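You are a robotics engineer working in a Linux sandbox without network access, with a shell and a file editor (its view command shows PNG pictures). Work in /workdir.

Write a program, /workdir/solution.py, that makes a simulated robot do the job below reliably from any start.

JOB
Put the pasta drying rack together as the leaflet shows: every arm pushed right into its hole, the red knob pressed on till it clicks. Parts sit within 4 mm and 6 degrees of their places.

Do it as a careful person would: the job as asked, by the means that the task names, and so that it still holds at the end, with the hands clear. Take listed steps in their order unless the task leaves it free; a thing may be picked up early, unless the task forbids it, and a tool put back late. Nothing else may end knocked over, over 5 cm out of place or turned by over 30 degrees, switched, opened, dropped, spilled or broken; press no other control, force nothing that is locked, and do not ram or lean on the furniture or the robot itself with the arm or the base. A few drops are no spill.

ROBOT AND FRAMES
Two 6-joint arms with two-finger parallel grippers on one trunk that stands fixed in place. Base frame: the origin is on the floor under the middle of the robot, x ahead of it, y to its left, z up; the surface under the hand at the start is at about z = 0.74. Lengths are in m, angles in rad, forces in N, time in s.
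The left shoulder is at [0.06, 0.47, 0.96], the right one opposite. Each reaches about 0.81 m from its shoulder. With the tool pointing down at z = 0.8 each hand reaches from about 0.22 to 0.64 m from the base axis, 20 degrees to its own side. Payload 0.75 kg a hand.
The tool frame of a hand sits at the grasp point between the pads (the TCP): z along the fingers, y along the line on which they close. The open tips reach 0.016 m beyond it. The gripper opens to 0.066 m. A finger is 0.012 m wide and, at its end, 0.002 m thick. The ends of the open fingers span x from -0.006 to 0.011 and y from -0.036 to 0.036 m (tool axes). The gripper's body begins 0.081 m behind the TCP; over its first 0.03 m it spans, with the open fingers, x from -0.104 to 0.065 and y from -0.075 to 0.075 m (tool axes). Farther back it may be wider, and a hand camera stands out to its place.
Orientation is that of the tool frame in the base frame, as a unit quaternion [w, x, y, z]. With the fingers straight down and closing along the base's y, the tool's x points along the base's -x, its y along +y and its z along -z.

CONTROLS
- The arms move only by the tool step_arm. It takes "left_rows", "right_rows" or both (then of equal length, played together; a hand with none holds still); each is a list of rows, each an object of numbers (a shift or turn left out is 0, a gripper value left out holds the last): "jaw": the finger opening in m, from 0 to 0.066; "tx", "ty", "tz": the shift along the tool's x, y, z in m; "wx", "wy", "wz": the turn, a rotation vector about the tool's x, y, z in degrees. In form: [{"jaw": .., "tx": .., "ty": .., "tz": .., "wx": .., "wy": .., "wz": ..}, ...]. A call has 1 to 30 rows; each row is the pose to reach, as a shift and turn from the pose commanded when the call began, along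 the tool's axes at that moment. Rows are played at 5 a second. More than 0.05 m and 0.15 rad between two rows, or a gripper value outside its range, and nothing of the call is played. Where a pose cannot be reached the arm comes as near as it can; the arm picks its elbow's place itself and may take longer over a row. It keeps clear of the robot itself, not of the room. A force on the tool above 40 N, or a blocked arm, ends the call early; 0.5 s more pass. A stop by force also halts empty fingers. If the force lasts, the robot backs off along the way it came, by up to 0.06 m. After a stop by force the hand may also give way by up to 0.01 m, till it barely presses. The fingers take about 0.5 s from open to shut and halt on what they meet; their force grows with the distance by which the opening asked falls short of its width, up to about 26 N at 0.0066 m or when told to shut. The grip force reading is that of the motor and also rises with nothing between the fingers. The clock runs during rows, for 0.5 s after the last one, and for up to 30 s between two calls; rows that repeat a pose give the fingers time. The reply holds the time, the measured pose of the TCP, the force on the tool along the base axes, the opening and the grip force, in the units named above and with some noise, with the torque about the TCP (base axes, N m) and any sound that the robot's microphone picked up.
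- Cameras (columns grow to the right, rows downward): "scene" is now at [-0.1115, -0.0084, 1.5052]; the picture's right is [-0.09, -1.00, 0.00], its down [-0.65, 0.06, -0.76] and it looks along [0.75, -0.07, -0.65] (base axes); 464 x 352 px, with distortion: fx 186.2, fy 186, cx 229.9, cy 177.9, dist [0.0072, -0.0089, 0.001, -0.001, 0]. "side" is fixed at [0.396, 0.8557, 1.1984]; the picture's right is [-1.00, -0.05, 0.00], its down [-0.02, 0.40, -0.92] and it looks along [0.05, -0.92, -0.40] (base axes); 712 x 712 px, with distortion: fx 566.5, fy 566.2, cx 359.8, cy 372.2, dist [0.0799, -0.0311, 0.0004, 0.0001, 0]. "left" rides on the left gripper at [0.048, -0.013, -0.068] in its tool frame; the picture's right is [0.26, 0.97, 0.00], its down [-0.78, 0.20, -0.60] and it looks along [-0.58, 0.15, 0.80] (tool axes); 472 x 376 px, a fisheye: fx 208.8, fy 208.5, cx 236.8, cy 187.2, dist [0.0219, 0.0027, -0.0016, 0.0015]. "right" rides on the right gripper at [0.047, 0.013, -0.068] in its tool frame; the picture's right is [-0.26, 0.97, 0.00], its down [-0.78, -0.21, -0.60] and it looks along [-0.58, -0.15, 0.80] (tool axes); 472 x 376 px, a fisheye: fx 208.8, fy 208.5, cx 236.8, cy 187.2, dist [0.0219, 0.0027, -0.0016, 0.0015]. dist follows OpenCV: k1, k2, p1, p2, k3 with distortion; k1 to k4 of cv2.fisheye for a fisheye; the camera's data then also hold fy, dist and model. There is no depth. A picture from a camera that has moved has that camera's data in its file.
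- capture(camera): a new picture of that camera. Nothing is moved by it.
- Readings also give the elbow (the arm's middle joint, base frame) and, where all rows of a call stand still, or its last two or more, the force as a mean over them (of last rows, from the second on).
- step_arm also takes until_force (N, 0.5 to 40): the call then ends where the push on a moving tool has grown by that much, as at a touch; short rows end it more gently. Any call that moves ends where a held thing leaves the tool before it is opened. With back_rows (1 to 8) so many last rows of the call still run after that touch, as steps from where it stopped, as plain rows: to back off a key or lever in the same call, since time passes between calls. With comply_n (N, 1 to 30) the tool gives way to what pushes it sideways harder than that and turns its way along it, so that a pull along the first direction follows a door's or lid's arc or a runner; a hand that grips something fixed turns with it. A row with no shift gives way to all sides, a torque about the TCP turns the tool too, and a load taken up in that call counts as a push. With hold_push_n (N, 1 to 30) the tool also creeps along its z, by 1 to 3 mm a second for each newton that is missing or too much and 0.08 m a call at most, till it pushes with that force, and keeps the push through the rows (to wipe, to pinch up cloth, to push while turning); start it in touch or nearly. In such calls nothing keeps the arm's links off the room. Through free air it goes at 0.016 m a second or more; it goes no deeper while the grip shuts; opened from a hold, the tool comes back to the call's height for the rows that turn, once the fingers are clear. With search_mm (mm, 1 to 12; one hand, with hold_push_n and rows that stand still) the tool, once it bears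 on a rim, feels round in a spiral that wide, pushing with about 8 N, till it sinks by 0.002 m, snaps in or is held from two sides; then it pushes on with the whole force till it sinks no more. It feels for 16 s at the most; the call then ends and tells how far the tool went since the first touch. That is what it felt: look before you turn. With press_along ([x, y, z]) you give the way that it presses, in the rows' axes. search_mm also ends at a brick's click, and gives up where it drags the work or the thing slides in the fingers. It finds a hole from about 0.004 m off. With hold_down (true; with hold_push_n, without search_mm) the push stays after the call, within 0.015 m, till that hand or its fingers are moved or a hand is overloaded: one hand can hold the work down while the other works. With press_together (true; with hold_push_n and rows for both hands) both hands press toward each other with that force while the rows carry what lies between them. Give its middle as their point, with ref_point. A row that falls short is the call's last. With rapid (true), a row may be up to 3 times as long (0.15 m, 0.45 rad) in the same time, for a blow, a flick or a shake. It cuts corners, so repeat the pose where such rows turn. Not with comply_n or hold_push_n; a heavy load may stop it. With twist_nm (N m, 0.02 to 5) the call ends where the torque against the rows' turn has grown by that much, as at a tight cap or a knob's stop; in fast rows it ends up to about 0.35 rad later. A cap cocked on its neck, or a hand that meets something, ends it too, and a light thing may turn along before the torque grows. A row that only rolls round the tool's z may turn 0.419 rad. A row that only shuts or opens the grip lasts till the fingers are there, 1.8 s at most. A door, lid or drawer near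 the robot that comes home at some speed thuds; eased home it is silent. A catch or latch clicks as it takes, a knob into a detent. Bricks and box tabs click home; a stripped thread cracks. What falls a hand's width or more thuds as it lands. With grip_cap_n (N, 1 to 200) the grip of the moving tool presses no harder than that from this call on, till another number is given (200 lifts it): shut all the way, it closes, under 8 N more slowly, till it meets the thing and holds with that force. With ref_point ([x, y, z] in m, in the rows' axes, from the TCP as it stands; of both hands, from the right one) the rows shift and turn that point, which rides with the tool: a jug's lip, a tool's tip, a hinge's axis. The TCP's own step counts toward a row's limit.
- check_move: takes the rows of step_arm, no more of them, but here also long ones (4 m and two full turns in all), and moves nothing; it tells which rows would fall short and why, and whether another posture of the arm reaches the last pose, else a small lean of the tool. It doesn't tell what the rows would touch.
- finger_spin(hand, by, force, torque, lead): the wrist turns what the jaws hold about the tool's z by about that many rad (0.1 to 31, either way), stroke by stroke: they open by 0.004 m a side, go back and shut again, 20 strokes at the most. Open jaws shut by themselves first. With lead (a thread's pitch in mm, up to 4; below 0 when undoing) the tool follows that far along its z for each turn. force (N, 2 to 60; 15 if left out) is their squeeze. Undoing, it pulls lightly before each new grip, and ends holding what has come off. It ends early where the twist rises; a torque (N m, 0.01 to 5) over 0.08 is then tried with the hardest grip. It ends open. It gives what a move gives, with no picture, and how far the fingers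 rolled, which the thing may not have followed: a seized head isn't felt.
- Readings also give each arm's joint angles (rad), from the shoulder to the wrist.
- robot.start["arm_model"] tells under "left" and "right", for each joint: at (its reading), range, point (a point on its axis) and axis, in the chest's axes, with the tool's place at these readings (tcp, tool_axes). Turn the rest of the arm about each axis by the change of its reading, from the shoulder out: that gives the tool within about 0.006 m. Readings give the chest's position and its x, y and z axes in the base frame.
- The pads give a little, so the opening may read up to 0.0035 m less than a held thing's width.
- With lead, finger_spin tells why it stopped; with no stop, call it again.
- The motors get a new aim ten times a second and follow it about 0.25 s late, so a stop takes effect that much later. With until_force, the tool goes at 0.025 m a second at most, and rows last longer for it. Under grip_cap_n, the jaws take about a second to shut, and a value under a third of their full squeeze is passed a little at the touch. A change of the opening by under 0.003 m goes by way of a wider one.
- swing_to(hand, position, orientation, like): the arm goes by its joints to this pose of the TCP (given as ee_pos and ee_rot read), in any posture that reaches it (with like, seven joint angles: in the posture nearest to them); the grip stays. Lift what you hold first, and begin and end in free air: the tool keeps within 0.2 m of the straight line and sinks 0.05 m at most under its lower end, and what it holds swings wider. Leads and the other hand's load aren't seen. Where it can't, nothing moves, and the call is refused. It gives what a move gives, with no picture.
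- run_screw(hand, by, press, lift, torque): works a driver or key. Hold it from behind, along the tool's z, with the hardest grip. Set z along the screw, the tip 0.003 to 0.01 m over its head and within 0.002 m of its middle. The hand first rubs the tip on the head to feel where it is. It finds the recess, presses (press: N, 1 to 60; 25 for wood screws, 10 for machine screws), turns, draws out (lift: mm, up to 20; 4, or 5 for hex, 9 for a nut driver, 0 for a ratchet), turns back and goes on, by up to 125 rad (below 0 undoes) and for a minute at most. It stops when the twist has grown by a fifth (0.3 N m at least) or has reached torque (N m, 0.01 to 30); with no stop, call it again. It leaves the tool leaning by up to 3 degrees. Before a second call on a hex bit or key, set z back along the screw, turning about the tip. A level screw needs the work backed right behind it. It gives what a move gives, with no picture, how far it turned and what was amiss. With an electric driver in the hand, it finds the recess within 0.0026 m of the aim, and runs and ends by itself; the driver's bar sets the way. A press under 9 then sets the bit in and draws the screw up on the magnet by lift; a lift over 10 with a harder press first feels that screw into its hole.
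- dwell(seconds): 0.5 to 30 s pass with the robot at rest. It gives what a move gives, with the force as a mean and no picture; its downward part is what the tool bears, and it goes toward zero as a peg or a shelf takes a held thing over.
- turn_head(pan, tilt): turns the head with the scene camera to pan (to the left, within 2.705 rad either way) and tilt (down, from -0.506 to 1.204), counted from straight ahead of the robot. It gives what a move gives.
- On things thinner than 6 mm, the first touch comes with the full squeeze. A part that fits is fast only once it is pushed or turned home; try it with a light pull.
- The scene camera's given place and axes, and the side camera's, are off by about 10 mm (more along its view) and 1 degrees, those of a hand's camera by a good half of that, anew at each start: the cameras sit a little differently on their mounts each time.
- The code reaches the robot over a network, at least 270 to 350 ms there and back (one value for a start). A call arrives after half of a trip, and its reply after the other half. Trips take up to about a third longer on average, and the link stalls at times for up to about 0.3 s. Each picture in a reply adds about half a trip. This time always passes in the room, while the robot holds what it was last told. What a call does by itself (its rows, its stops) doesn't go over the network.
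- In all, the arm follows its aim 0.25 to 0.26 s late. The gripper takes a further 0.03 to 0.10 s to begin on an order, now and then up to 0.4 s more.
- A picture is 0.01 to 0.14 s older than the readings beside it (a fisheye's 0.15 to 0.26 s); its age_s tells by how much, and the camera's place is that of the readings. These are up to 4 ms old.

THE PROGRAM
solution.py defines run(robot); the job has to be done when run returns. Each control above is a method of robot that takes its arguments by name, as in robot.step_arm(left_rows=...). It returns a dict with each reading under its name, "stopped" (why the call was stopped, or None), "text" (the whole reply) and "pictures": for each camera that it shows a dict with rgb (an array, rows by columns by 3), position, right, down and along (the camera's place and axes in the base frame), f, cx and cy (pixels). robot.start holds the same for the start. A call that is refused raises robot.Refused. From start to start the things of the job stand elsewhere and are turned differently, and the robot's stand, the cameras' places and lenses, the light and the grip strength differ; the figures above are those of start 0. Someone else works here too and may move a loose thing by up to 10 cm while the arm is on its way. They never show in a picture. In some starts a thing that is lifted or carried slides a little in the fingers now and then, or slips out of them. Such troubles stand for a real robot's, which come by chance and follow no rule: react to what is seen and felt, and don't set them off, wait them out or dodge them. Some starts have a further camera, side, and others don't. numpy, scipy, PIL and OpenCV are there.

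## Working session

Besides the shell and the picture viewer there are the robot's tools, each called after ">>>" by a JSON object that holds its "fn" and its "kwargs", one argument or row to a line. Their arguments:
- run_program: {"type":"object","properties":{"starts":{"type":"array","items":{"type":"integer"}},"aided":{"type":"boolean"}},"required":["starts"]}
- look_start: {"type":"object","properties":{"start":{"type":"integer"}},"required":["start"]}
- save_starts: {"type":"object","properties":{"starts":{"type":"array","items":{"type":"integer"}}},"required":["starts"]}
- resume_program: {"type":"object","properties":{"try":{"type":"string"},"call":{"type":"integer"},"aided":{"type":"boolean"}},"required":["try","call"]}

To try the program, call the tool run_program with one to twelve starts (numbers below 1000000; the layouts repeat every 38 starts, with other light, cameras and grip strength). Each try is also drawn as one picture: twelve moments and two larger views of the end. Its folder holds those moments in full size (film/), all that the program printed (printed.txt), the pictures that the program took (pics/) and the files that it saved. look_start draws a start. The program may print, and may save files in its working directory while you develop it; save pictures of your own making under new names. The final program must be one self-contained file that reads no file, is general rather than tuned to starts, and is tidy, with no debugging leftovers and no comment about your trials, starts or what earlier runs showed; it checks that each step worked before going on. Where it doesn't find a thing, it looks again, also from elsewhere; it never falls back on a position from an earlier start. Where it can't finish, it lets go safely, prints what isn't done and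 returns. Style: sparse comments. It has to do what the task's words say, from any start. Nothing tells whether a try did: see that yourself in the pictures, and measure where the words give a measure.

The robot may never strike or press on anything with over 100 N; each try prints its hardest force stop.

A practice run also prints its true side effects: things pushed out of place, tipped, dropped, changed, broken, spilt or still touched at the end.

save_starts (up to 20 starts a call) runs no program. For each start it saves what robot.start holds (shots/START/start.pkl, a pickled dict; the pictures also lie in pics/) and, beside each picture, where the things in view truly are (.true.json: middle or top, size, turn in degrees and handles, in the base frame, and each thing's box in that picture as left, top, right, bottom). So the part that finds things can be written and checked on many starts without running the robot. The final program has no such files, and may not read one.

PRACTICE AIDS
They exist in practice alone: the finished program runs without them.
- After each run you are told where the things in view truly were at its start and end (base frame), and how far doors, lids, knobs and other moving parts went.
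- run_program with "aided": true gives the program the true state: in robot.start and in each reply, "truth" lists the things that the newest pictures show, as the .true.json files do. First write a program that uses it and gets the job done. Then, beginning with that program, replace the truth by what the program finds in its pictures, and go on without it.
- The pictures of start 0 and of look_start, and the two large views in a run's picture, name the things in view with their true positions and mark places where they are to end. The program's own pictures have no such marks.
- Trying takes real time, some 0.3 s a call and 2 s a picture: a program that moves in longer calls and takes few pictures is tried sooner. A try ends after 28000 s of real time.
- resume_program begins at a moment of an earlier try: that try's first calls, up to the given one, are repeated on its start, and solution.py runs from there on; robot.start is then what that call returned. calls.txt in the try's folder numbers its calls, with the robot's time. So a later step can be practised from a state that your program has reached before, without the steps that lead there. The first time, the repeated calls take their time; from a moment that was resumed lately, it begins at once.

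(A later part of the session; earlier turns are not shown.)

```bash
cd /workdir; ls; wc -l src/*.py exp/*.py tools/*.py; cat src/a_geo.py src/b_vis.py
```

```text
__pycache__
build.sh
exp
pics
runs
shots
solution.py
src
start0
tmp
tools
   76 src/a_geo.py
  185 src/b_vis.py
  107 src/c_shapes.py
  141 src/d_arm.py
  186 src/e_rig.py
  114 exp/base.py
   55 exp/dev.py
   24 exp/e1.py
   35 exp/e10.py
   34 exp/e11.py
   42 exp/e12.py
   13 exp/e13.py
   17 exp/e14.py
   29 exp/e15.py
   35 exp/e16.py
   20 exp/e17.py
   17 exp/e18.py
   24 exp/e19.py
   27 exp/e2.py
   16 exp/e3.py
   12 exp/e4.py
   14 exp/e5.py
   13 exp/e6.py
   27 exp/e7.py
   24 exp/e8.py
   19 exp/e9.py
   26 tools/cam.py
    9 tools/crop.py
   57 tools/dv.py
   25 tools/fric.py
   13 tools/sheet.py
   17 tools/tab.py
   97 tools/vis.py
 1550 total
"""Puts the pasta drying rack together: post into foot, eight arms from the bottom up, knob on top."""
import itertools
from dataclasses import dataclass

import cv2
import numpy as np
from numpy.linalg import inv, norm
from scipy.sparse.csgraph import dijkstra
from scipy.spatial.transform import Rotation

X, Y, Z = np.eye(3)
DEG = np.pi / 180


# ---------------------------------------------------------------- poses

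def unit(v):
    v = np.asarray(v, float)
    return v / (norm(v, axis=-1, keepdims=True) + 1e-12)


def rot(v):
    return Rotation.from_rotvec(v).as_matrix()


def rotvec(T):
    return Rotation.from_matrix(T[:3, :3]).as_rotvec()


def frame(p=(0, 0, 0), R=np.eye(3)):
    T = np.eye(4)
    T[:3, :3], T[:3, 3] = R, p
    return T


def turn(v):
    return frame(R=rot(v))


def apply(T, P):
    return np.asarray(P) @ T[:3, :3].T + T[:3, 3]


def twist(x):
    return frame(x[:3], rot(x[3:]))


def gap(A, B):
    """The shift and turn, in A's axes, that take A to B."""
    D = inv(A) @ B
    return np.r_[D[:3, 3], rotvec(D)]


def blend(A, B, share):
    return A @ twist(gap(A, B) * share)


def between(a, b):
    """The smallest rotation that takes direction a to b."""
    axis = np.cross(a, b)
    return rot(unit(axis) * np.arctan2(norm(axis), np.dot(a, b)))


def heading(v):
    return np.arctan2(v[1], v[0])


def wrap(angle, period=2 * np.pi):
    return (angle + period / 2) % period - period / 2


def aim(azimuth, pitch, roll=0.0):
    """Tool axes: fingers toward azimuth, pitch below level; at roll 0 the camera is underneath."""
    return rot(Z * azimuth) @ rot(Y * (np.pi / 2 + pitch)) @ rot(Z * roll)


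# ---------------------------------------------------------------- pictures and edge fitting
# A shape maps the eye's place in a thing's frame to its visible edge points.
# Each point is a row: place, tangent, and the way to the brighter side (zero if not known).

def line(a, b, n, bright=(0, 0, 0)):
    a, b = np.asarray(a, float), np.asarray(b, float)
    P = a + np.outer((np.arange(n) + 0.5) / n, b - a)
    return np.c_[P, np.tile(np.r_[unit(b - a), bright], (n, 1))]


def arc(r, z, middle, half, n, bright=0):
    t = middle + half * ((2 * np.arange(n) + 1) / n - 1)
    out = np.c_[np.cos(t), np.sin(t), 0 * t]
    return np.c_[r * out + z * Z, np.cross(Z, out), bright * out]


def flanks(eye, r, z0, z1, n, bright=0):
    half = np.arccos(min(r / norm(eye[:2]), 1))
    outs = [rot(Z * (heading(eye) + s * half)) @ X for s in (1, -1)]
    return np.vstack([line(r * o + z0 * Z, r * o + z1 * Z, n, bright * o) for o in outs])


def moved(T, E):
    return np.c_[apply(T, E[:, :3]), E[:, 3:6] @ T[:3, :3].T, E[:, 6:] @ T[:3, :3].T]


def spread(shift, angle, pivot=(0, 0, 0)):
    """Covariance of a pose, in its own axes, that may shift and may turn about pivot."""
    A = np.eye(6)
    A[:3, 3:] = np.cross(np.asarray(pivot, float), np.eye(3)).T
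    return A @ np.diag(np.r_[np.ones(3) * shift, np.ones(3) * angle] ** 2) @ A.T


@dataclass
class Fit:
    pose: np.ndarray
    info: np.ndarray
    share: float
    score: float


class View:
    def __init__(self, picture, pose=None):
        self.rgb = picture["rgb"].astype(np.float32)
        u, _, v = np.linalg.svd(np.c_[picture["right"], picture["down"], picture["along"]])
        self.pose = frame(picture["position"], u @ v) if pose is None else pose
        self.fisheye = picture["model"] == "fisheye"
        self.dist = [float(k) for k in picture["dist"]]
        self.focal = np.float32([picture["f"], picture["fy"]])
        self.centre = np.float32([picture["cx"], picture["cy"]])
        rows, cols = np.indices(self.rgb.shape[:2])
        self.free = np.ones(rows.shape, np.float32)
        if self.fisheye:
            self.free[np.hypot(cols - self.centre[0], rows - self.centre[1]) > 228] = 0
        self.level = np.percentile(self.rgb[self.free > 0].mean(1), 75) / 170
        self.maps = {}

    def lens(self, P):
        x, y, z, k = P[..., 0], P[..., 1], P[..., 2], self.dist
        if self.fisheye:
            r = np.sqrt(x * x + y * y) + 1e-9
            t = np.arctan2(r, z)
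            s = np.minimum(t * t, 2.5)
            g = t * (1 + s * (k[0] + s * (k[1] + s * (k[2] + s * k[3])))) / r
            u, v = x * g, y * g
        else:
            x, y = x / np.maximum(z, 1e-3), y / np.maximum(z, 1e-3)
            s = np.minimum(x * x + y * y, 2.5)
            g = 1 + s * (k[0] + s * (k[1] + s * k[4]))
            u = x * g + 2 * k[2] * x * y + k[3] * (s + 2 * x * x)
            v = y * g + 2 * k[3] * x * y + k[2] * (s + 2 * y * y)
        return np.stack([u, v], -1) * self.focal + self.centre

    def project(self, P):
        return self.lens(apply(inv(self.pose), P))

    def eye(self, T):
        return apply(inv(T), self.pose[:3, 3])

    def sample(self, uv, image=None):
        image = self.rgb if image is None else image
        flat = uv.reshape(-1, 2).astype(np.float32)
        grid = np.resize(flat, (len(flat) // 1024 + 1, 1024, 2))
        out = cv2.remap(image, grid, None, cv2.INTER_LINEAR).reshape((-1,) + image.shape[2:])
        return out[:len(flat)].reshape(uv.shape[:-1] + image.shape[2:])

    def hide(self, P, margin=2):
        """Leaves out the part of the picture that the convex body with points P covers."""
        hull = cv2.convexHull(np.clip(self.project(P), -2000, 2000).astype(np.int32))
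        cv2.fillConvexPoly(self.free, hull, 0)
        cv2.polylines(self.free, [hull], True, 0, 2 * margin + 1)
        self.maps = {}

    def linearise(self, T, E):
        """Pixels of the edge points, their normals and polarity, and how they move with T."""
        M = inv(self.pose) @ T
        P = apply(M, E[:, :3])
        uv = self.lens(P)
        G = np.stack([self.lens(P + 1e-5 * M[:3, i]) - uv for i in range(3)], -1) / 1e-5
        normal = unit(np.einsum("nij,nj->ni", G, E[:, 3:6]))[:, ::-1] * [-1, 1]
        g = np.einsum("ni,nij->nj", normal, G)
        return uv, normal, np.sign((g * E[:, 6:]).sum(1)), np.c_[g, np.cross(E[:, :3], g)]

    def probe(self, uv, normal, polarity, reach):
        """Offset and weight of the likeliest edge along each normal."""
        s = np.arange(-reach - 1, reach + 1.01, 0.5)
        at = uv[:, None] + s[:, None] * normal[:, None]
        along = (normal[:, ::-1] * [-1, 1])[:, None]
        profile = sum(self.sample(at + k * along) for k in (-1.2, 0, 1.2)) / 3
        step = (profile[:, 2:] - profile[:, :-2]) / self.level
        free = self.sample(at, self.free) > 0.99
        g = norm(step, axis=2) * (step.sum(2) * polarity[:, None] >= 0)
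        peak = (g[:, 1:-1] >= g[:, 2:]) & (g[:, 1:-1] > g[:, :-2]) & free[:, :-4] & free[:, 4:]
        rank = peak * np.sqrt(g[:, 1:-1]) * np.exp(-(s[2:-2] / reach) ** 2)
        n, i = np.arange(len(uv)), rank.argmax(1)
        a, b, c = g[n, i], g[n, i + 1], g[n, i + 2]
        weight = (rank.max(1) > 0) * np.clip((b - 2.5) / 8, 0, 1)
        offset = s[i + 2] + 0.25 * (a - c) / np.minimum(a - 2 * b + c, -1e-6)
        return np.where(weight > 0, offset, 0), weight, free[:, len(s) // 2 - 2:len(s) // 2 + 3].all(1)

    def refine(self, shape, T, cov, reaches=(5, 3, 2, 2), prior=None):
        prior, stiff = T if prior is None else prior, inv(cov) * 0.5
        for reach in reaches:
            uv, normal, polarity, J = self.linearise(T, shape(self.eye(T)))
            offset, weight, seen = self.probe(uv, normal, polarity, reach)
            pull, dx = stiff @ gap(T, prior), np.zeros(6)
            for width in reach * np.array([0.8, 0.5, 0.35, 0.3]):
                w = weight / (1 + ((J @ dx - offset) / width) ** 2) ** 2
                info = J.T @ (J * w[:, None]) + stiff
                dx = np.linalg.solve(info, J.T @ (w * offset) + pull)
            T = T @ twist(dx)
        hits = (np.sqrt(weight) * np.exp(-((J @ dx - offset) / 0.8) ** 2))[seen].sum()
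        x = gap(prior, T)
        return Fit(T, info, hits / max(seen.sum(), 0.3 * len(seen)), hits - 0.3 * seen.sum() - x @ stiff @ x)

    def edge_maps(self, slack):
        """Edge strength within slack pixels, for 16 directions with a polarity and 16 without."""
        if slack not in self.maps:
            soft = cv2.GaussianBlur(self.rgb, (0, 0), 0.8) / (8 * self.level)
            gx, gy = cv2.Sobel(soft, -1, 1, 0), cv2.Sobel(soft, -1, 0, 1)
            steps = [gx * float(np.cos(a)) + gy * float(np.sin(a)) for a in np.arange(8) * np.pi / 8]
            sizes = [np.sqrt(cv2.transform(s * s, np.ones((1, 3)))) for s in steps]
            free = cv2.erode(self.free, np.ones((3, 3)))
            plain = [np.maximum(sizes[k] - sizes[k - 4], 0) * free for k in range(8)]
            plain = [m / (m + 6) for m in plain]
            signed = [plain[k % 8] * ((cv2.transform(steps[k % 8], np.ones((1, 3))) > 0) == (k < 8)) for k in range(16)]
            disc = cv2.getStructuringElement(cv2.MORPH_ELLIPSE, (2 * slack + 1,) * 2)
            maps = [cv2.GaussianBlur(cv2.dilate(m, disc), (0, 0), 0.5 + 0.5 * slack) for m in signed + plain]
            maps = [(m - 0.5 * cv2.blur(m, (41, 41)) - 0.1) * free for m in maps]
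            self.maps[slack] = np.pad(np.stack(maps + maps[16:]), ((0, 0), (1, 1), (1, 1)))
        return self.maps[slack]

    def rate(self, T, E, x, slack):
        """How well the edges E match at each of the poses T @ twist(x)."""
        M, maps = inv(self.pose) @ T, self.edge_maps(slack)
        R = np.float32(M[:3, :3] @ rot(x[:, 3:])).transpose(0, 2, 1)
        t = np.float32(apply(M, x[:, :3]))[:, None]
        uv = self.lens(np.float32(E[:, :3]) @ R + t)
        d = self.lens(np.float32(E[:, :3] + 1e-3 * E[:, 3:6]) @ R + t) - uv
        polarity = self.linearise(T, E)[2]
        way = np.rint(np.arctan2(d[..., 0], -d[..., 1]) * (8 / np.pi)).astype(np.int32)
        way = (way + 8 * (polarity < 0)) % 16 + 16 * (polarity == 0)
        col, row = (np.clip(uv[..., i] + 1.5, 0, maps.shape[2 - i] - 1).astype(np.int32) for i in (0, 1))
        return maps[way, row, col].mean(1)

    def search(self, shape, T, cov, count=12000):
        """Fits of the shape anywhere within cov of T, the best first."""
        rng, root = np.random.default_rng(0), np.linalg.cholesky(cov)
        E = shape(self.eye(T))
        E = E[::len(E) // 60 + 1]
        J = self.linearise(T, E)[3] @ root
        metric = J.T @ J / len(J)
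        x = rng.standard_normal((count, 6)) * 1.3
        for slack, keep in ((5, 150), (5, 100), (3, 60), (3, 40), (2, 20), (1, 6)):
            x = x[np.argsort(0.002 * (x * x).sum(1) - self.rate(T, E, x @ root.T, slack))]
            best = []
            while len(x) and len(best) < keep:
                best.append(x[0])
                x = x[(((x - x[0]) @ metric) * (x - x[0])).sum(1) > 4]
            jitter = np.linalg.cholesky(inv(metric * 3 / slack ** 2 + np.eye(6) * 2))
            x = np.vstack([best, np.repeat(best, 3000 // keep, 0) + rng.standard_normal((len(best) * (3000 // keep), 6)) @ jitter.T])
        fits = [self.refine(shape, T @ twist(root @ b), cov, (4, 3, 2, 2), T) for b in best]
        return sorted(fits, key=lambda f: -f.score)
```

```bash
cd /workdir; cat src/c_shapes.py src/d_arm.py
```

```text
# ---------------------------------------------------------------- the parts
# Frames: foot at the socket's mouth, post at the tenon's end, knob at the peg's end (all z up);
# a dowel (one of the rack's arms) at its middle with z along it; a board at the middle of its top.

TABLE = 0.74
FOOT_HALF, FOOT_HEIGHT, SOCKET_HALF = 0.08, 0.026, 0.0126
POST_R, POST_LENGTH, TENON_HALF, TENON_LENGTH = 0.02, 0.245, 0.011, 0.02
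HOLE_DEPTH = 0.03
DOWEL_R, DOWEL_HALF = 0.006, 0.075
PAD = np.array([0.0037, 0, 0.002])
QUARTERS = [turn(Z * k * np.pi / 2) for k in range(4)]
HOLES = [turn(Z * 135 * DEG * i) @ frame([POST_R, 0, 0.1049 + 0.01662 * i], aim(np.pi, 0)) for i in range(8)]
BORE = arc(0.006, 0.003, 0, np.pi, 16, 1)


def countersink():
    out, depth = BORE[:, 6:], np.zeros(len(BORE))
    for _ in range(8):
        P = out * (0.0084 - 0.8 * depth)[:, None] + np.outer(depth, Z)
        depth = POST_R - np.sqrt(POST_R ** 2 - P[:, 1] ** 2)
    return np.c_[P, unit(np.roll(P, -1, 0) - np.roll(P, 1, 0)), out * (out[:, :1] < 0)]


RIM = countersink()


def fingers_shape(width):
    E = []
    for side in ([1, 1, 1], [1, -1, 1]):
        tip = np.array([PAD[0], width / 2, 0.016])
        for a, b, bright in (([-4.2, 0, 0], [4.2, 0, 0], Z), ([-5.5, 0, -1.5], [-10.6, 0, -30], -X),
                             ([5.6, 0, -1.5], [12.5, 8.5, -30], X)):
            E.append(line((tip + np.array(a) / 1000) * side, (tip + np.array(b) / 1000) * side, 12, bright))
    return lambda eye: np.vstack(E)


def finger_hulls(width):
    P = np.array([[-5.3, 0, 16], [5.3, 0, 16], [-5.3, 2, 16], [5.3, 2, 16], [-20, 0, -65], [22, 14, -37],
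                  [24, 28, -40], [-24, 28, -40], [20, 10, -70], [20, 28, -70]]) / 1000 + [PAD[0], width / 2, 0]
    P = np.array([a + (b - a) * t for a in P for b in P for t in (0, 0.25, 0.5)])
    return P, P * [1, -1, 1]


def outline(half_x, half_y, r):
    E = []
    for k, Q in enumerate(QUARTERS):
        a, b = (half_y, half_x) if k % 2 else (half_x, half_y)
        E += [moved(Q, line([a, r - b, 0], [a, b - r, 0], 10, X)),
              moved(Q @ frame([a - r, b - r, 0]), arc(r, 0, np.pi / 4, np.pi / 4, 4, 1))]
    return np.vstack(E)


def slab(eye, E, height):
    facing = (unit(eye - E[:, :3]) * E[:, 6:]).sum(1)
    low, crease = E[facing > 0.1], E[facing > 0.3]
    low[:, 2] -= height
    crease[:, 6:] *= -1
    return np.vstack([E[facing < -0.05], low, crease])


FOOT_OUTLINE = outline(FOOT_HALF, FOOT_HALF, 0.0203)
SOCKET = np.vstack([moved(Q, line([SOCKET_HALF, -0.01, 0], [SOCKET_HALF, 0.01, 0], 6, X)) for Q in QUARTERS])


def foot_shape(eye):
    E = slab(eye, FOOT_OUTLINE, FOOT_HEIGHT - 0.002)
    return np.vstack([E, SOCKET[unit(eye - SOCKET[:, :3])[:, 2] * 0.4 < np.abs((unit(eye) * SOCKET[:, 6:]).sum(1))]])


def plain_post_shape(eye):
    near = heading(eye)
    E = [flanks(eye, POST_R, TENON_LENGTH + 0.004, POST_LENGTH - 0.003, 30), arc(POST_R, TENON_LENGTH, near, 1.2, 12)]
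    if eye[2] > POST_LENGTH + 0.01:
        E += [arc(POST_R - 0.0005, POST_LENGTH, near + np.pi, 1.2, 12), arc(0.005, POST_LENGTH, 0, np.pi, 8, 1)]
    else:
        E.append(arc(POST_R, POST_LENGTH - 0.0005, near, 1.2, 12))
    return np.vstack(E)


def post_shape(eye, first_open=0, tenon=True):
    E = [plain_post_shape(eye)]
    for H in HOLES[first_open:]:
        e = unit(apply(inv(H), eye))
        if e[2] < -0.35:
            bore = -e[2] - BORE[:, 6:] @ e > 0.15
            rim = (~bore | (np.abs(BORE[:, 6]) > 0.7)) & (RIM[:, 1] / POST_R * e[1] - e[2] > 0.15)
            E.append(moved(H, np.vstack([BORE[bore], RIM[rim]])))
    for Q in QUARTERS if tenon else ():
        e, h = Q[:3, :3].T @ eye, TENON_HALF
        seen = TENON_LENGTH - 0.002 - max(e[2] - TENON_LENGTH, 0) * 0.009 / (norm(e[:2]) - POST_R)
        if e[0] > 0.03 and seen > 0:
            E.append(moved(Q, line([h, -0.009, 0], [h, 0.009, 0], 6)))
        if (e[0] > h) != (e[1] > h) and seen > 0:
            E.append(moved(Q, line([h, h, 0.002], [h, h, 0.002 + seen], 5)))
    return np.vstack(E)


def dowel_shape(eye, bright=0, start=-DOWEL_HALF):
    E = [flanks(eye, DOWEL_R, start + 0.003, DOWEL_HALF - 0.003, 24, bright)]
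    for end in (1, -1) if start == -DOWEL_HALF else (1,):
        side = heading(eye) + (np.pi if eye[2] * end > DOWEL_HALF else 0)
        rim = arc(DOWEL_R - 0.0006, end * (DOWEL_HALF - 0.0003), side, 0.9, 6)
        rim[:, 8] = end * bright
        E.append(rim)
    return np.vstack(E)


# ---------------------------------------------------------------- arm geometry and path planning

SHOULDER = np.array([0.06, -0.47, 0.96])
UPPER, FORE, HAND, BEND = 0.30594, 0.3, 0.2, 0.1974
LOW = np.array([-3.054, -1.815, 0.035, -3.054, -1.833, -3.054])
HIGH = np.array([3.054, 1.2217, 3.107, 3.054, 2.199, 3.054])

# Bodies are sets of balls: x, y, z, radius.
FINGER = np.array([[3, 2, 11, 6], [3, 4, 0, 9], [3, 7, -13, 13], [-7, 11, -28, 13], [14, 11, -28, 13],
                   [-10, 15, -42, 15], [18, 15, -42, 15], [3, 18, -62, 22]]) / 1000
PALM = np.array([[x, y, -85, 20] for x in (-11, 17) for y in (-60, -30, 0, 30, 60)]
                + [[56, 13, -80, 14], [-4, 0, -110, 32], [0, 0, -145, 37], [0, 0, -175, 35], [0, 0, -200, 35],
                   [-80, 0, -112, 30], [-45, 0, -120, 20]]) / 1000
NOTHING = np.zeros((0, 4))


def rod(a, b, r):
    n = int(norm(np.subtract(b, a)) / max(1.2 * r, 0.015)) + 2
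    return np.c_[np.linspace(a, b, n), np.full(n, r)]


def placed(T, balls):
    return np.c_[apply(T, balls[:, :3]), balls[:, 3]]


def spin(axis, angles):
    return rot(np.outer(angles, axis))


class Chain:
    """Kinematics of one arm, for many postures at once; the left arm mirrors the right."""

    def __init__(self, side):
        self.flip = np.array([1, -1.0 if side == "left" else 1, 1])
        self.shoulder = SHOULDER * self.flip

    def links(self, q):
        q = np.atleast_2d(q)
        base = spin(Z, q[:, 0])
        elbow = SHOULDER + (base @ spin(Y, q[:, 1] + BEND))[..., 2] * UPPER
        fore = base @ spin(Y, q[:, 1] + q[:, 2])
        wrist = elbow + fore[..., 2] * FORE
        R = fore @ spin(Z, q[:, 3]) @ spin(Y, q[:, 4]) @ spin(Z, q[:, 5])
        T = np.tile(np.eye(4), (len(q), 1, 1))
        T[:, :3, :3], T[:, :3, 3] = R * np.outer(self.flip, self.flip), (wrist + R[..., 2] * HAND) * self.flip
        return elbow * self.flip, wrist * self.flip, T

    def forward(self, q):
        T = self.links(q)[2]
        return T if np.ndim(q) == 2 else T[0]

    def inverse(self, T):
        """Both wrist solutions for each pose, and their margin to the limits (below 0: out of reach)."""
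        T = np.reshape(T, (-1, 4, 4))
        R = T[:, :3, :3] * np.outer(self.flip, self.flip)
        w = T[:, :3, 3] * self.flip - R[..., 2] * HAND - SHOULDER
        reach = norm(w, axis=1)
        d = np.clip(reach, 0.05, UPPER + FORE - 1e-6)
        yaw, lean = np.arctan2(w[:, 1], w[:, 0]), np.arctan2(norm(w[:, :2], axis=1), w[:, 2])
        upper = lean - np.arccos((UPPER ** 2 + d * d - FORE ** 2) / (2 * UPPER * d))
        fore = lean + np.arccos((FORE ** 2 + d * d - UPPER ** 2) / (2 * FORE * d))
        W = (spin(Z, yaw) @ spin(Y, fore)).transpose(0, 2, 1) @ R
        q = np.stack([np.c_[yaw, upper - BEND, fore - upper + BEND, np.arctan2(s * W[:, 1, 2], s * W[:, 0, 2]),
                            s * np.arccos(np.clip(W[:, 2, 2], -1, 1)), np.arctan2(s * W[:, 2, 1], -s * W[:, 2, 0])]
                      for s in (1, -1)], 1)
        margin = np.minimum(np.minimum(q - LOW, HIGH - q).min(2), 6 * (UPPER + FORE - reach)[:, None])
        return q, margin

    def trace(self, poses, q):
        """The postures that lead on from q through the poses; None if the arm can't follow."""
        path = []
        for options, margin in zip(*self.inverse(np.array(poses))):
            k = np.abs(options - q).max(1).argmin()
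            if margin[k] < 0 or np.abs(options[k] - q).max() > 1.7:
                return None
            q = options[k]
            path.append(q)

    def body(self, q, width, load=NOTHING):
        """Balls of fingers, load, palm and arm, in that order, for each posture."""
        elbow, wrist, T = self.links(q)
        finger = FINGER + [0, width / 2, 0, 0]
        hand = np.vstack([finger, finger * [1, -1, 1, 1], load, PALM * np.r_[self.flip, 1]])
        centres = hand[:, :3] @ T[:, :3, :3].transpose(0, 2, 1) + T[:, None, :3, 3]
        arm = [wrist + (elbow - wrist) * t for t in np.linspace(0.13, 1, 7)] + [(elbow + self.shoulder) / 2]
        radii = np.r_[hand[:, 3], [0.036] * 6, 0.05, 0.05]
        centres = np.concatenate([centres, np.stack(arm, 1)], 1)
        return np.concatenate([centres, np.broadcast_to(radii[:, None], centres.shape[:2] + (1,))], 2)


def spacing(bodies, balls):
    """For each ball of each body, the room to the nearest of the other balls."""
    if not len(balls):
        return np.ones(bodies.shape[:2])
    P, O = np.float32(bodies[..., :3].reshape(-1, 3)), np.float32(balls[:, :3])
    near = [(np.sqrt(np.maximum((p * p).sum(1)[:, None] - 2 * p @ O.T + (O * O).sum(1), 0)) - np.float32(balls[:, 3])).min(1)
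            for p in np.array_split(P, len(P) // 4000 + 1)]
    return np.concatenate(near).reshape(bodies.shape[:2]) - bodies[..., 3]


def steps(a, b, size=0.06):
    n = int(np.abs((b - a) * [1, 1, 1, 0.55, 0.55, 0.45]).max() / size) + 1
    return a + np.outer(np.arange(1, n + 1) / n, b - a)


def find_path(chain, start, goal, room):
    """Via postures from start to goal that keep clear of everything; room rates postures."""
    rng = np.random.default_rng(1)
    ends = room(np.array([start, goal]))
    nodes = [start, goal]
    for q in (start, goal):
        T = chain.forward(q)
        for up, back in ((0.06, 0), (0, 0.06), (0.06, 0.06), (0.15, 0.03), (0.1, 0.12), (0.25, 0.1)):
            lifted = chain.trace([frame(Z * up * t) @ T @ frame(-Z * back * t) for t in (0.3, 0.6, 1)], q)
            nodes += [] if lifted is None else [lifted[-1]]
    mixes = start + np.outer(rng.random(60), goal - start) + rng.normal([0, -0.35, 0, 0, 0, 0], 0.3, (60, 6))
    mixes = np.clip(mixes, LOW + 0.1, HIGH - 0.1)
    nodes = np.vstack([nodes, mixes[room(mixes) > 0.05][:16]])
    cost = norm((nodes[:, None] - nodes) * [1, 1, 1, 0.3, 0.4, 0.2], axis=2) + 0.05
    checked = set()
    while True:
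        total, before = dijkstra(np.where(np.isfinite(cost), cost, 0), indices=0, return_predecessors=True)
        if not np.isfinite(total[1]):
            return None
        route = [1]
        while route[0]:
            route.insert(0, before[route[0]])
        fresh = [edge for edge in zip(route, route[1:]) if edge not in checked]
        if not fresh:
            return nodes[route]
        for a, b in fresh:
            path = steps(nodes[a], nodes[b], 0.025)
            free, tips = room(path), chain.forward(path)[:, :3, 3]
            away = norm(tips[:, None] - chain.forward(nodes[:2])[:, :3, 3], axis=2)
            needed = np.minimum((ends - 0.004 + 0.1 * away).min(1), 0.015)
            wanted = np.minimum((ends + 0.4 * away).min(1), 0.05)
            cost[a, b] += np.inf if (free < needed).any() else 12 * np.maximum(wanted - free, 0).sum()
            checked.add((a, b))
```

```bash
cd /workdir; cat src/e_rig.py exp/dev.py build.sh
```

```text
# ---------------------------------------------------------------- driving the robot

OPEN = 0.066


class Trouble(Exception):
    """A step didn't work."""


def friction_band(chain, q):
    """How far each joint rests from its command after a move up, and after a move down."""
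    elbow, wrist, T = chain.links(q)
    way = unit(wrist - chain.shoulder - np.outer(wrist[:, 2] - chain.shoulder[2], Z))
    e, w, t = (((p - chain.shoulder) * way).sum(1) for p in (elbow, wrist, T[:, :3, 3]))
    a, b = (e + w + t)[:, None] / 3, ((w + t) / 2 - e)[:, None]
    up = np.array([-1.5, 0, -11, -4, 0.3, -0.8]) + a * [0, 13, 0, 0, 0, 0] + b * [0, 0, 38, 0, 0, 0]
    down = np.array([0.6, 3.6, 3, -1.4, 4.2, 0.2]) + a * [0, 77, 0, 0, 0, 0] + b * [0, 0, 32, 0, 0, 0]
    return up / 1000, down / 1000


def straight(A, B, step=0.01):
    x = gap(A, B)
    n = int(max(norm(x[:3]) / step, norm(x[3:]) / (5 * step))) + 1
    return [A @ twist(x * (k + 1) / n) for k in range(n)]


class Arm(Chain):
    def __init__(self, rig, side):
        super().__init__(side)
        self.rig, self.side = rig, side
        self.command, self.bias = self.pose, np.zeros(6)
        self.mount = self.camera_fix = None
        self.load = NOTHING

    def reading(self, name):
        return self.rig.state[f"{self.side}_{name}"]

    @property
    def pose(self):
        return frame(self.reading("ee_pos"), Rotation.from_quat(np.roll(self.reading("ee_rot"), -1)).as_matrix())

    @property
    def q(self):
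        return np.delete(self.reading("joint angles"), 2)

    @property
    def width(self):
        return self.reading("width")

    def balls(self):
        return self.body(self.q, self.width, self.load)[0]

    def play(self, poses, jaw=None, **options):
        rows = []
        for T in poses:
            rows += straight(rows[-1] if rows else self.command, T, 0.028)
        for k in range(0, len(rows), 30):
            shifts = [gap(self.command, T) * np.repeat([1, 1 / DEG], 3) for T in rows[k:k + 30]]
            shifts = [dict(zip(("tx", "ty", "tz", "wx", "wy", "wz"), x.tolist())) for x in shifts]
            shifts = shifts if jaw is None else [dict(x, jaw=jaw) for x in shifts]
            reply = self.rig.call("step_arm", **{self.side + "_rows": shifts}, **options)
            self.command = rows[k:k + 30][-1]
            if reply["stopped"]:
                self.resync()
                raise Trouble(f"the {self.side} arm was stopped: {reply['stopped']}")

    def lead(self, path, before):
        """The commands that bring the joints to the postures of path in spite of friction and sag."""
        way = np.clip(np.diff(path, axis=0, prepend=before[None]) / 0.001, -1, 1)
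        up, down = friction_band(self, path)
        return path - (up + down) / 2 - way * (up - down) / 2 - self.bias

    def exact_q(self):
        path = self.trace([self.pose], self.q)
        return self.q if path is None else path[0]

    def learn(self, q):
        miss = self.exact_q() - q
        if np.abs(miss).max() < 0.1:
            self.bias = np.clip(self.bias + 0.6 * np.clip(miss, -0.02, 0.02), -0.04, 0.04)

    def swing(self, q):
        order = self.lead(q[None], self.q)[0]
        T = self.forward(order)
        reply = self.rig.call("swing_to", hand=self.side, position=T[:3, 3].tolist(), like=np.insert(order, 2, 0).tolist(),
                              orientation=np.roll(Rotation.from_matrix(T[:3, :3]).as_quat(), 1).tolist())
        self.command = T
        return reply

    def resync(self):
        self.swing(self.q)

    def slide(self, *poses, step=0.01, free=True, **options):
        """Straight from where the hand is through the poses; free: nothing is touched at the end."""
        line_up = [self.pose]
        for T in poses:
            line_up += straight(line_up[-1], T, step)
        path = self.trace(line_up[1:], self.q)
        if path is None:
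            raise Trouble(f"the {self.side} arm can't reach")
        self.play(self.forward(self.lead(path, self.exact_q())), **options)
        if free:
            self.learn(path[-1])

    def settle(self, T, tolerance=0.001, tries=4):
        for _ in range(tries):
            x = gap(self.pose, T)
            if norm(x[:3]) < tolerance and norm(x[3:]) < 15 * tolerance:
                break
            self.slide(T)

    def stages(self, a, b):
        """Splits a joint move so that the tool runs nearly straight in each part."""
        tips = self.forward(np.linspace(a, b, 9))[:, :3, 3]
        if norm(tips - np.linspace(tips[0], tips[-1], 9), axis=1).max() < 0.035 and np.abs(b - a).max() < 2:
            return [b]
        return self.stages(a, (a + b) / 2) + self.stages((a + b) / 2, b)

    def travel(self, goal, jaw=None, ignore=()):
        width = max(self.width, jaw or 0)
        route = find_path(self, self.q, goal, lambda q: self.rig.room(self, q, width, self.load, ignore))
        if route is None:
            raise Trouble(f"no clear way for the {self.side} arm")
        for a, b in zip(route, route[1:]):
            for q in self.stages(a, b):
                if self.swing(q)["stopped"]:
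                    self.resync()
                    raise Trouble(f"the {self.side} arm was stopped on its way")
        self.learn(goal)
        if jaw is not None and abs(jaw - self.width) > 0.002:
            self.grip(jaw)

    def grip(self, jaw):
        self.play([self.command] * 2, jaw)

    def look(self):
        view = View(self.rig.picture(self.side))
        view.pose = view.pose @ self.camera_fix
        view.tool = view.pose @ inv(self.mount)
        for hull in finger_hulls(self.width):
            view.hide(apply(view.tool, hull))
        return view

    def calibrate(self):
        """Finds how the camera truly sits on the hand from the outline of the open fingers."""
        view = View(self.rig.picture(self.side))
        fit = view.search(fingers_shape(self.width), self.pose, spread(0.006, 0.008, view.eye(self.pose)), 4000)[0]
        if fit.share < 0.65:
            return False
        self.mount = inv(fit.pose) @ view.pose
        self.camera_fix = inv(view.pose) @ self.pose @ self.mount
        return True


class Rig:
    def __init__(self, robot):
        self.robot, self.state = robot, robot.start
        self.left, self.right = Arm(self, "left"), Arm(self, "right")
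        self.bodies = {}

    def call(self, name, **arguments):
        try:
            reply = getattr(self.robot, name)(**arguments)
        except self.robot.Refused as refusal:
            raise Trouble(f"{name} was refused: {refusal}")
        if "left_ee_pos" in reply:
            self.state = reply
        return reply

    def picture(self, camera):
        return self.call("capture", camera=camera)["pictures"][camera]

    def other(self, arm):
        return self.left if arm is self.right else self.right

    def room(self, arm, q, width, load=NOTHING, ignore=()):
        """How clear the arm is of the table, the things and the other arm in each posture."""
        bodies = arm.body(q, width, load)
        things = [balls for name, balls in self.bodies.items() if name not in ignore]
        things += [] if "arm" in ignore else [self.other(arm).balls()]
        x, z, r = bodies[..., 0], bodies[..., 2], bodies[..., 3]
        room = np.minimum(spacing(bodies, np.vstack(things + [NOTHING])), z - r - TABLE)
        trunk = np.maximum(x - 0.17, z - 0.92) - r
        return np.minimum(room, trunk).min(1)


import pickle,time,traceback
np.set_printoptions(precision=4, suppress=True, linewidth=160)
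LOG=[]; NOTES=[]
class Logged:
    def __init__(s,r):
        s._r=r; s.start=r.start; s.Refused=r.Refused; LOG.append(('start',{},r.start)); s.truth=r.start.get('truth')
    def __getattr__(s,n):
        f=getattr(s._r,n)
        def g(**k):
            try: o=f(**k)
            except s.Refused as e: print("REFUSED",n,e); raise
            LOG.append((n,k,o)); s.truth=o.get('truth',s.truth)
            ex=[l for l in o['text'].split('\n') if not l.startswith(('t:','left_','right_','chest','head','taken','left joints allow','right joints allow','every row'))]
            if ex: print(len(LOG)-1,'NOTE',ex)
            return o
        return g
    def thing(s,n): return [t for t in s.truth if t['name']==n]
def run(robot):
    try: main(Logged(robot))
    except Exception: traceback.print_exc(file=__import__('sys').stdout)
    finally: pickle.dump(LOG,open('log.pkl','wb')); pickle.dump(NOTES,open('notes.pkl','wb'))
def note(tag,**k): NOTES.append(dict(k,tag=tag,call=len(LOG)-1))
def mm(x): return (np.asarray(x)*np.repeat([1000,1/DEG],3)[:len(x)]).round(1)
def post_truth(r):
    t=r.thing('rack post')[0]; return frame(np.array(t['centre'])-Z*POST_LENGTH/2,rot(Z*t['yaw']*DEG))
def foot_truth(r):
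    t=r.thing('rack foot')[0]; return frame(np.array(t['centre'])+Z*FOOT_HEIGHT/2,rot(Z*t['yaw']*DEG))
def goto(arm,T,**k):
    q,m=arm.inverse(T); q,m=q[0],m[0]; c=np.abs(q-arm.q).sum(1)+100*(m<0.02)
    if c.min()>100: raise Trouble('no ik %s %s'%(q,m))
    arm.travel(q[c.argmin()],**k)
def snap(arm,v,tag,T,**k): note(tag,T=T,cam=v.pose,tool=v.tool,width=arm.width,**k)
def ready(g,mounts=None):
    for a in (g.left,g.right):
        a.slide(frame(Z*0.05)@a.pose@frame(-Z*0.03))
    for a in (g.right,g.left):
        goto(a,frame(np.array([0.33,-0.33,1.13])*a.flip,aim(0,55*DEG))); a.resync(); print(a.calibrate())
def pick_dowel(g,r,a,k,pitch=45):
    ds=sorted([t for t in r.thing('drying arm') if t['centre'][1]*a.flip[1]<0 and t['centre'][2]<0.775],key=lambda t:t['centre'][0]); t=ds[k]
    az=t['yaw']*DEG; az=az if np.sin(az)*a.flip[1]>0 else az+np.pi
    D=frame(t['centre'],aim(az,0)); G=frame(apply(D,-Z*0.005),aim(az,pitch*DEG,np.pi))@frame(-PAD); inhand=inv(G)@D
    goto(a,G@frame(-Z*0.06),jaw=0.042)
    for back in (0.025,0):
        v=a.look(); f=v.search(lambda e:dowel_shape(e,-1),D,spread(0.006,0.03,v.eye(D)))[0]; snap(a,v,'dowel',f.pose); print('dowel %.2f'%f.share,mm(gap(D,f.pose)))
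        D=frame(f.pose[:3,3],between(D[:3,2],f.pose[:3,2])@D[:3,:3]); G=D@inv(inhand); a.slide(G@frame(-Z*back))
    a.settle(G,0.0015); a.grip(0.02); a.grip(0.0); print('width',a.width,mm(gap(G,a.pose))); inhand=inv(a.pose)@D
    a.slide(frame(Z*0.06)@a.pose)
    return inhand
def adjoint(T):
    A=np.kron(np.eye(2),T[:3,:3]); A[:3,3:]=np.cross(T[:3,3],T[:3,:3].T).T; return A
def relative(a,b):
    T=inv(a.pose)@b.pose; A=adjoint(inv(T)); return T,inv(b.info)+A@inv(a.info)@A.T
def fuse(items):
    T0=items[0][0]; H=sum(inv(c) for T,c in items); return T0@twist(np.linalg.solve(H,sum(inv(c)@gap(T0,T) for T,c in items))),inv(H)
def dowel_hull(D,z0=0): return apply(D,np.array([[.006*np.cos(a),.006*np.sin(a),z] for a in np.arange(8)*np.pi/4 for z in np.linspace(z0,.075,4)]))
#!/bin/sh
# usage: build.sh [experiment]
if [ -n "$1" ]; then cat src/[a-y]_*.py exp/dev.py exp/$1.py > solution.py; else cat src/*.py > solution.py; fi
python -m py_compile solution.py
```

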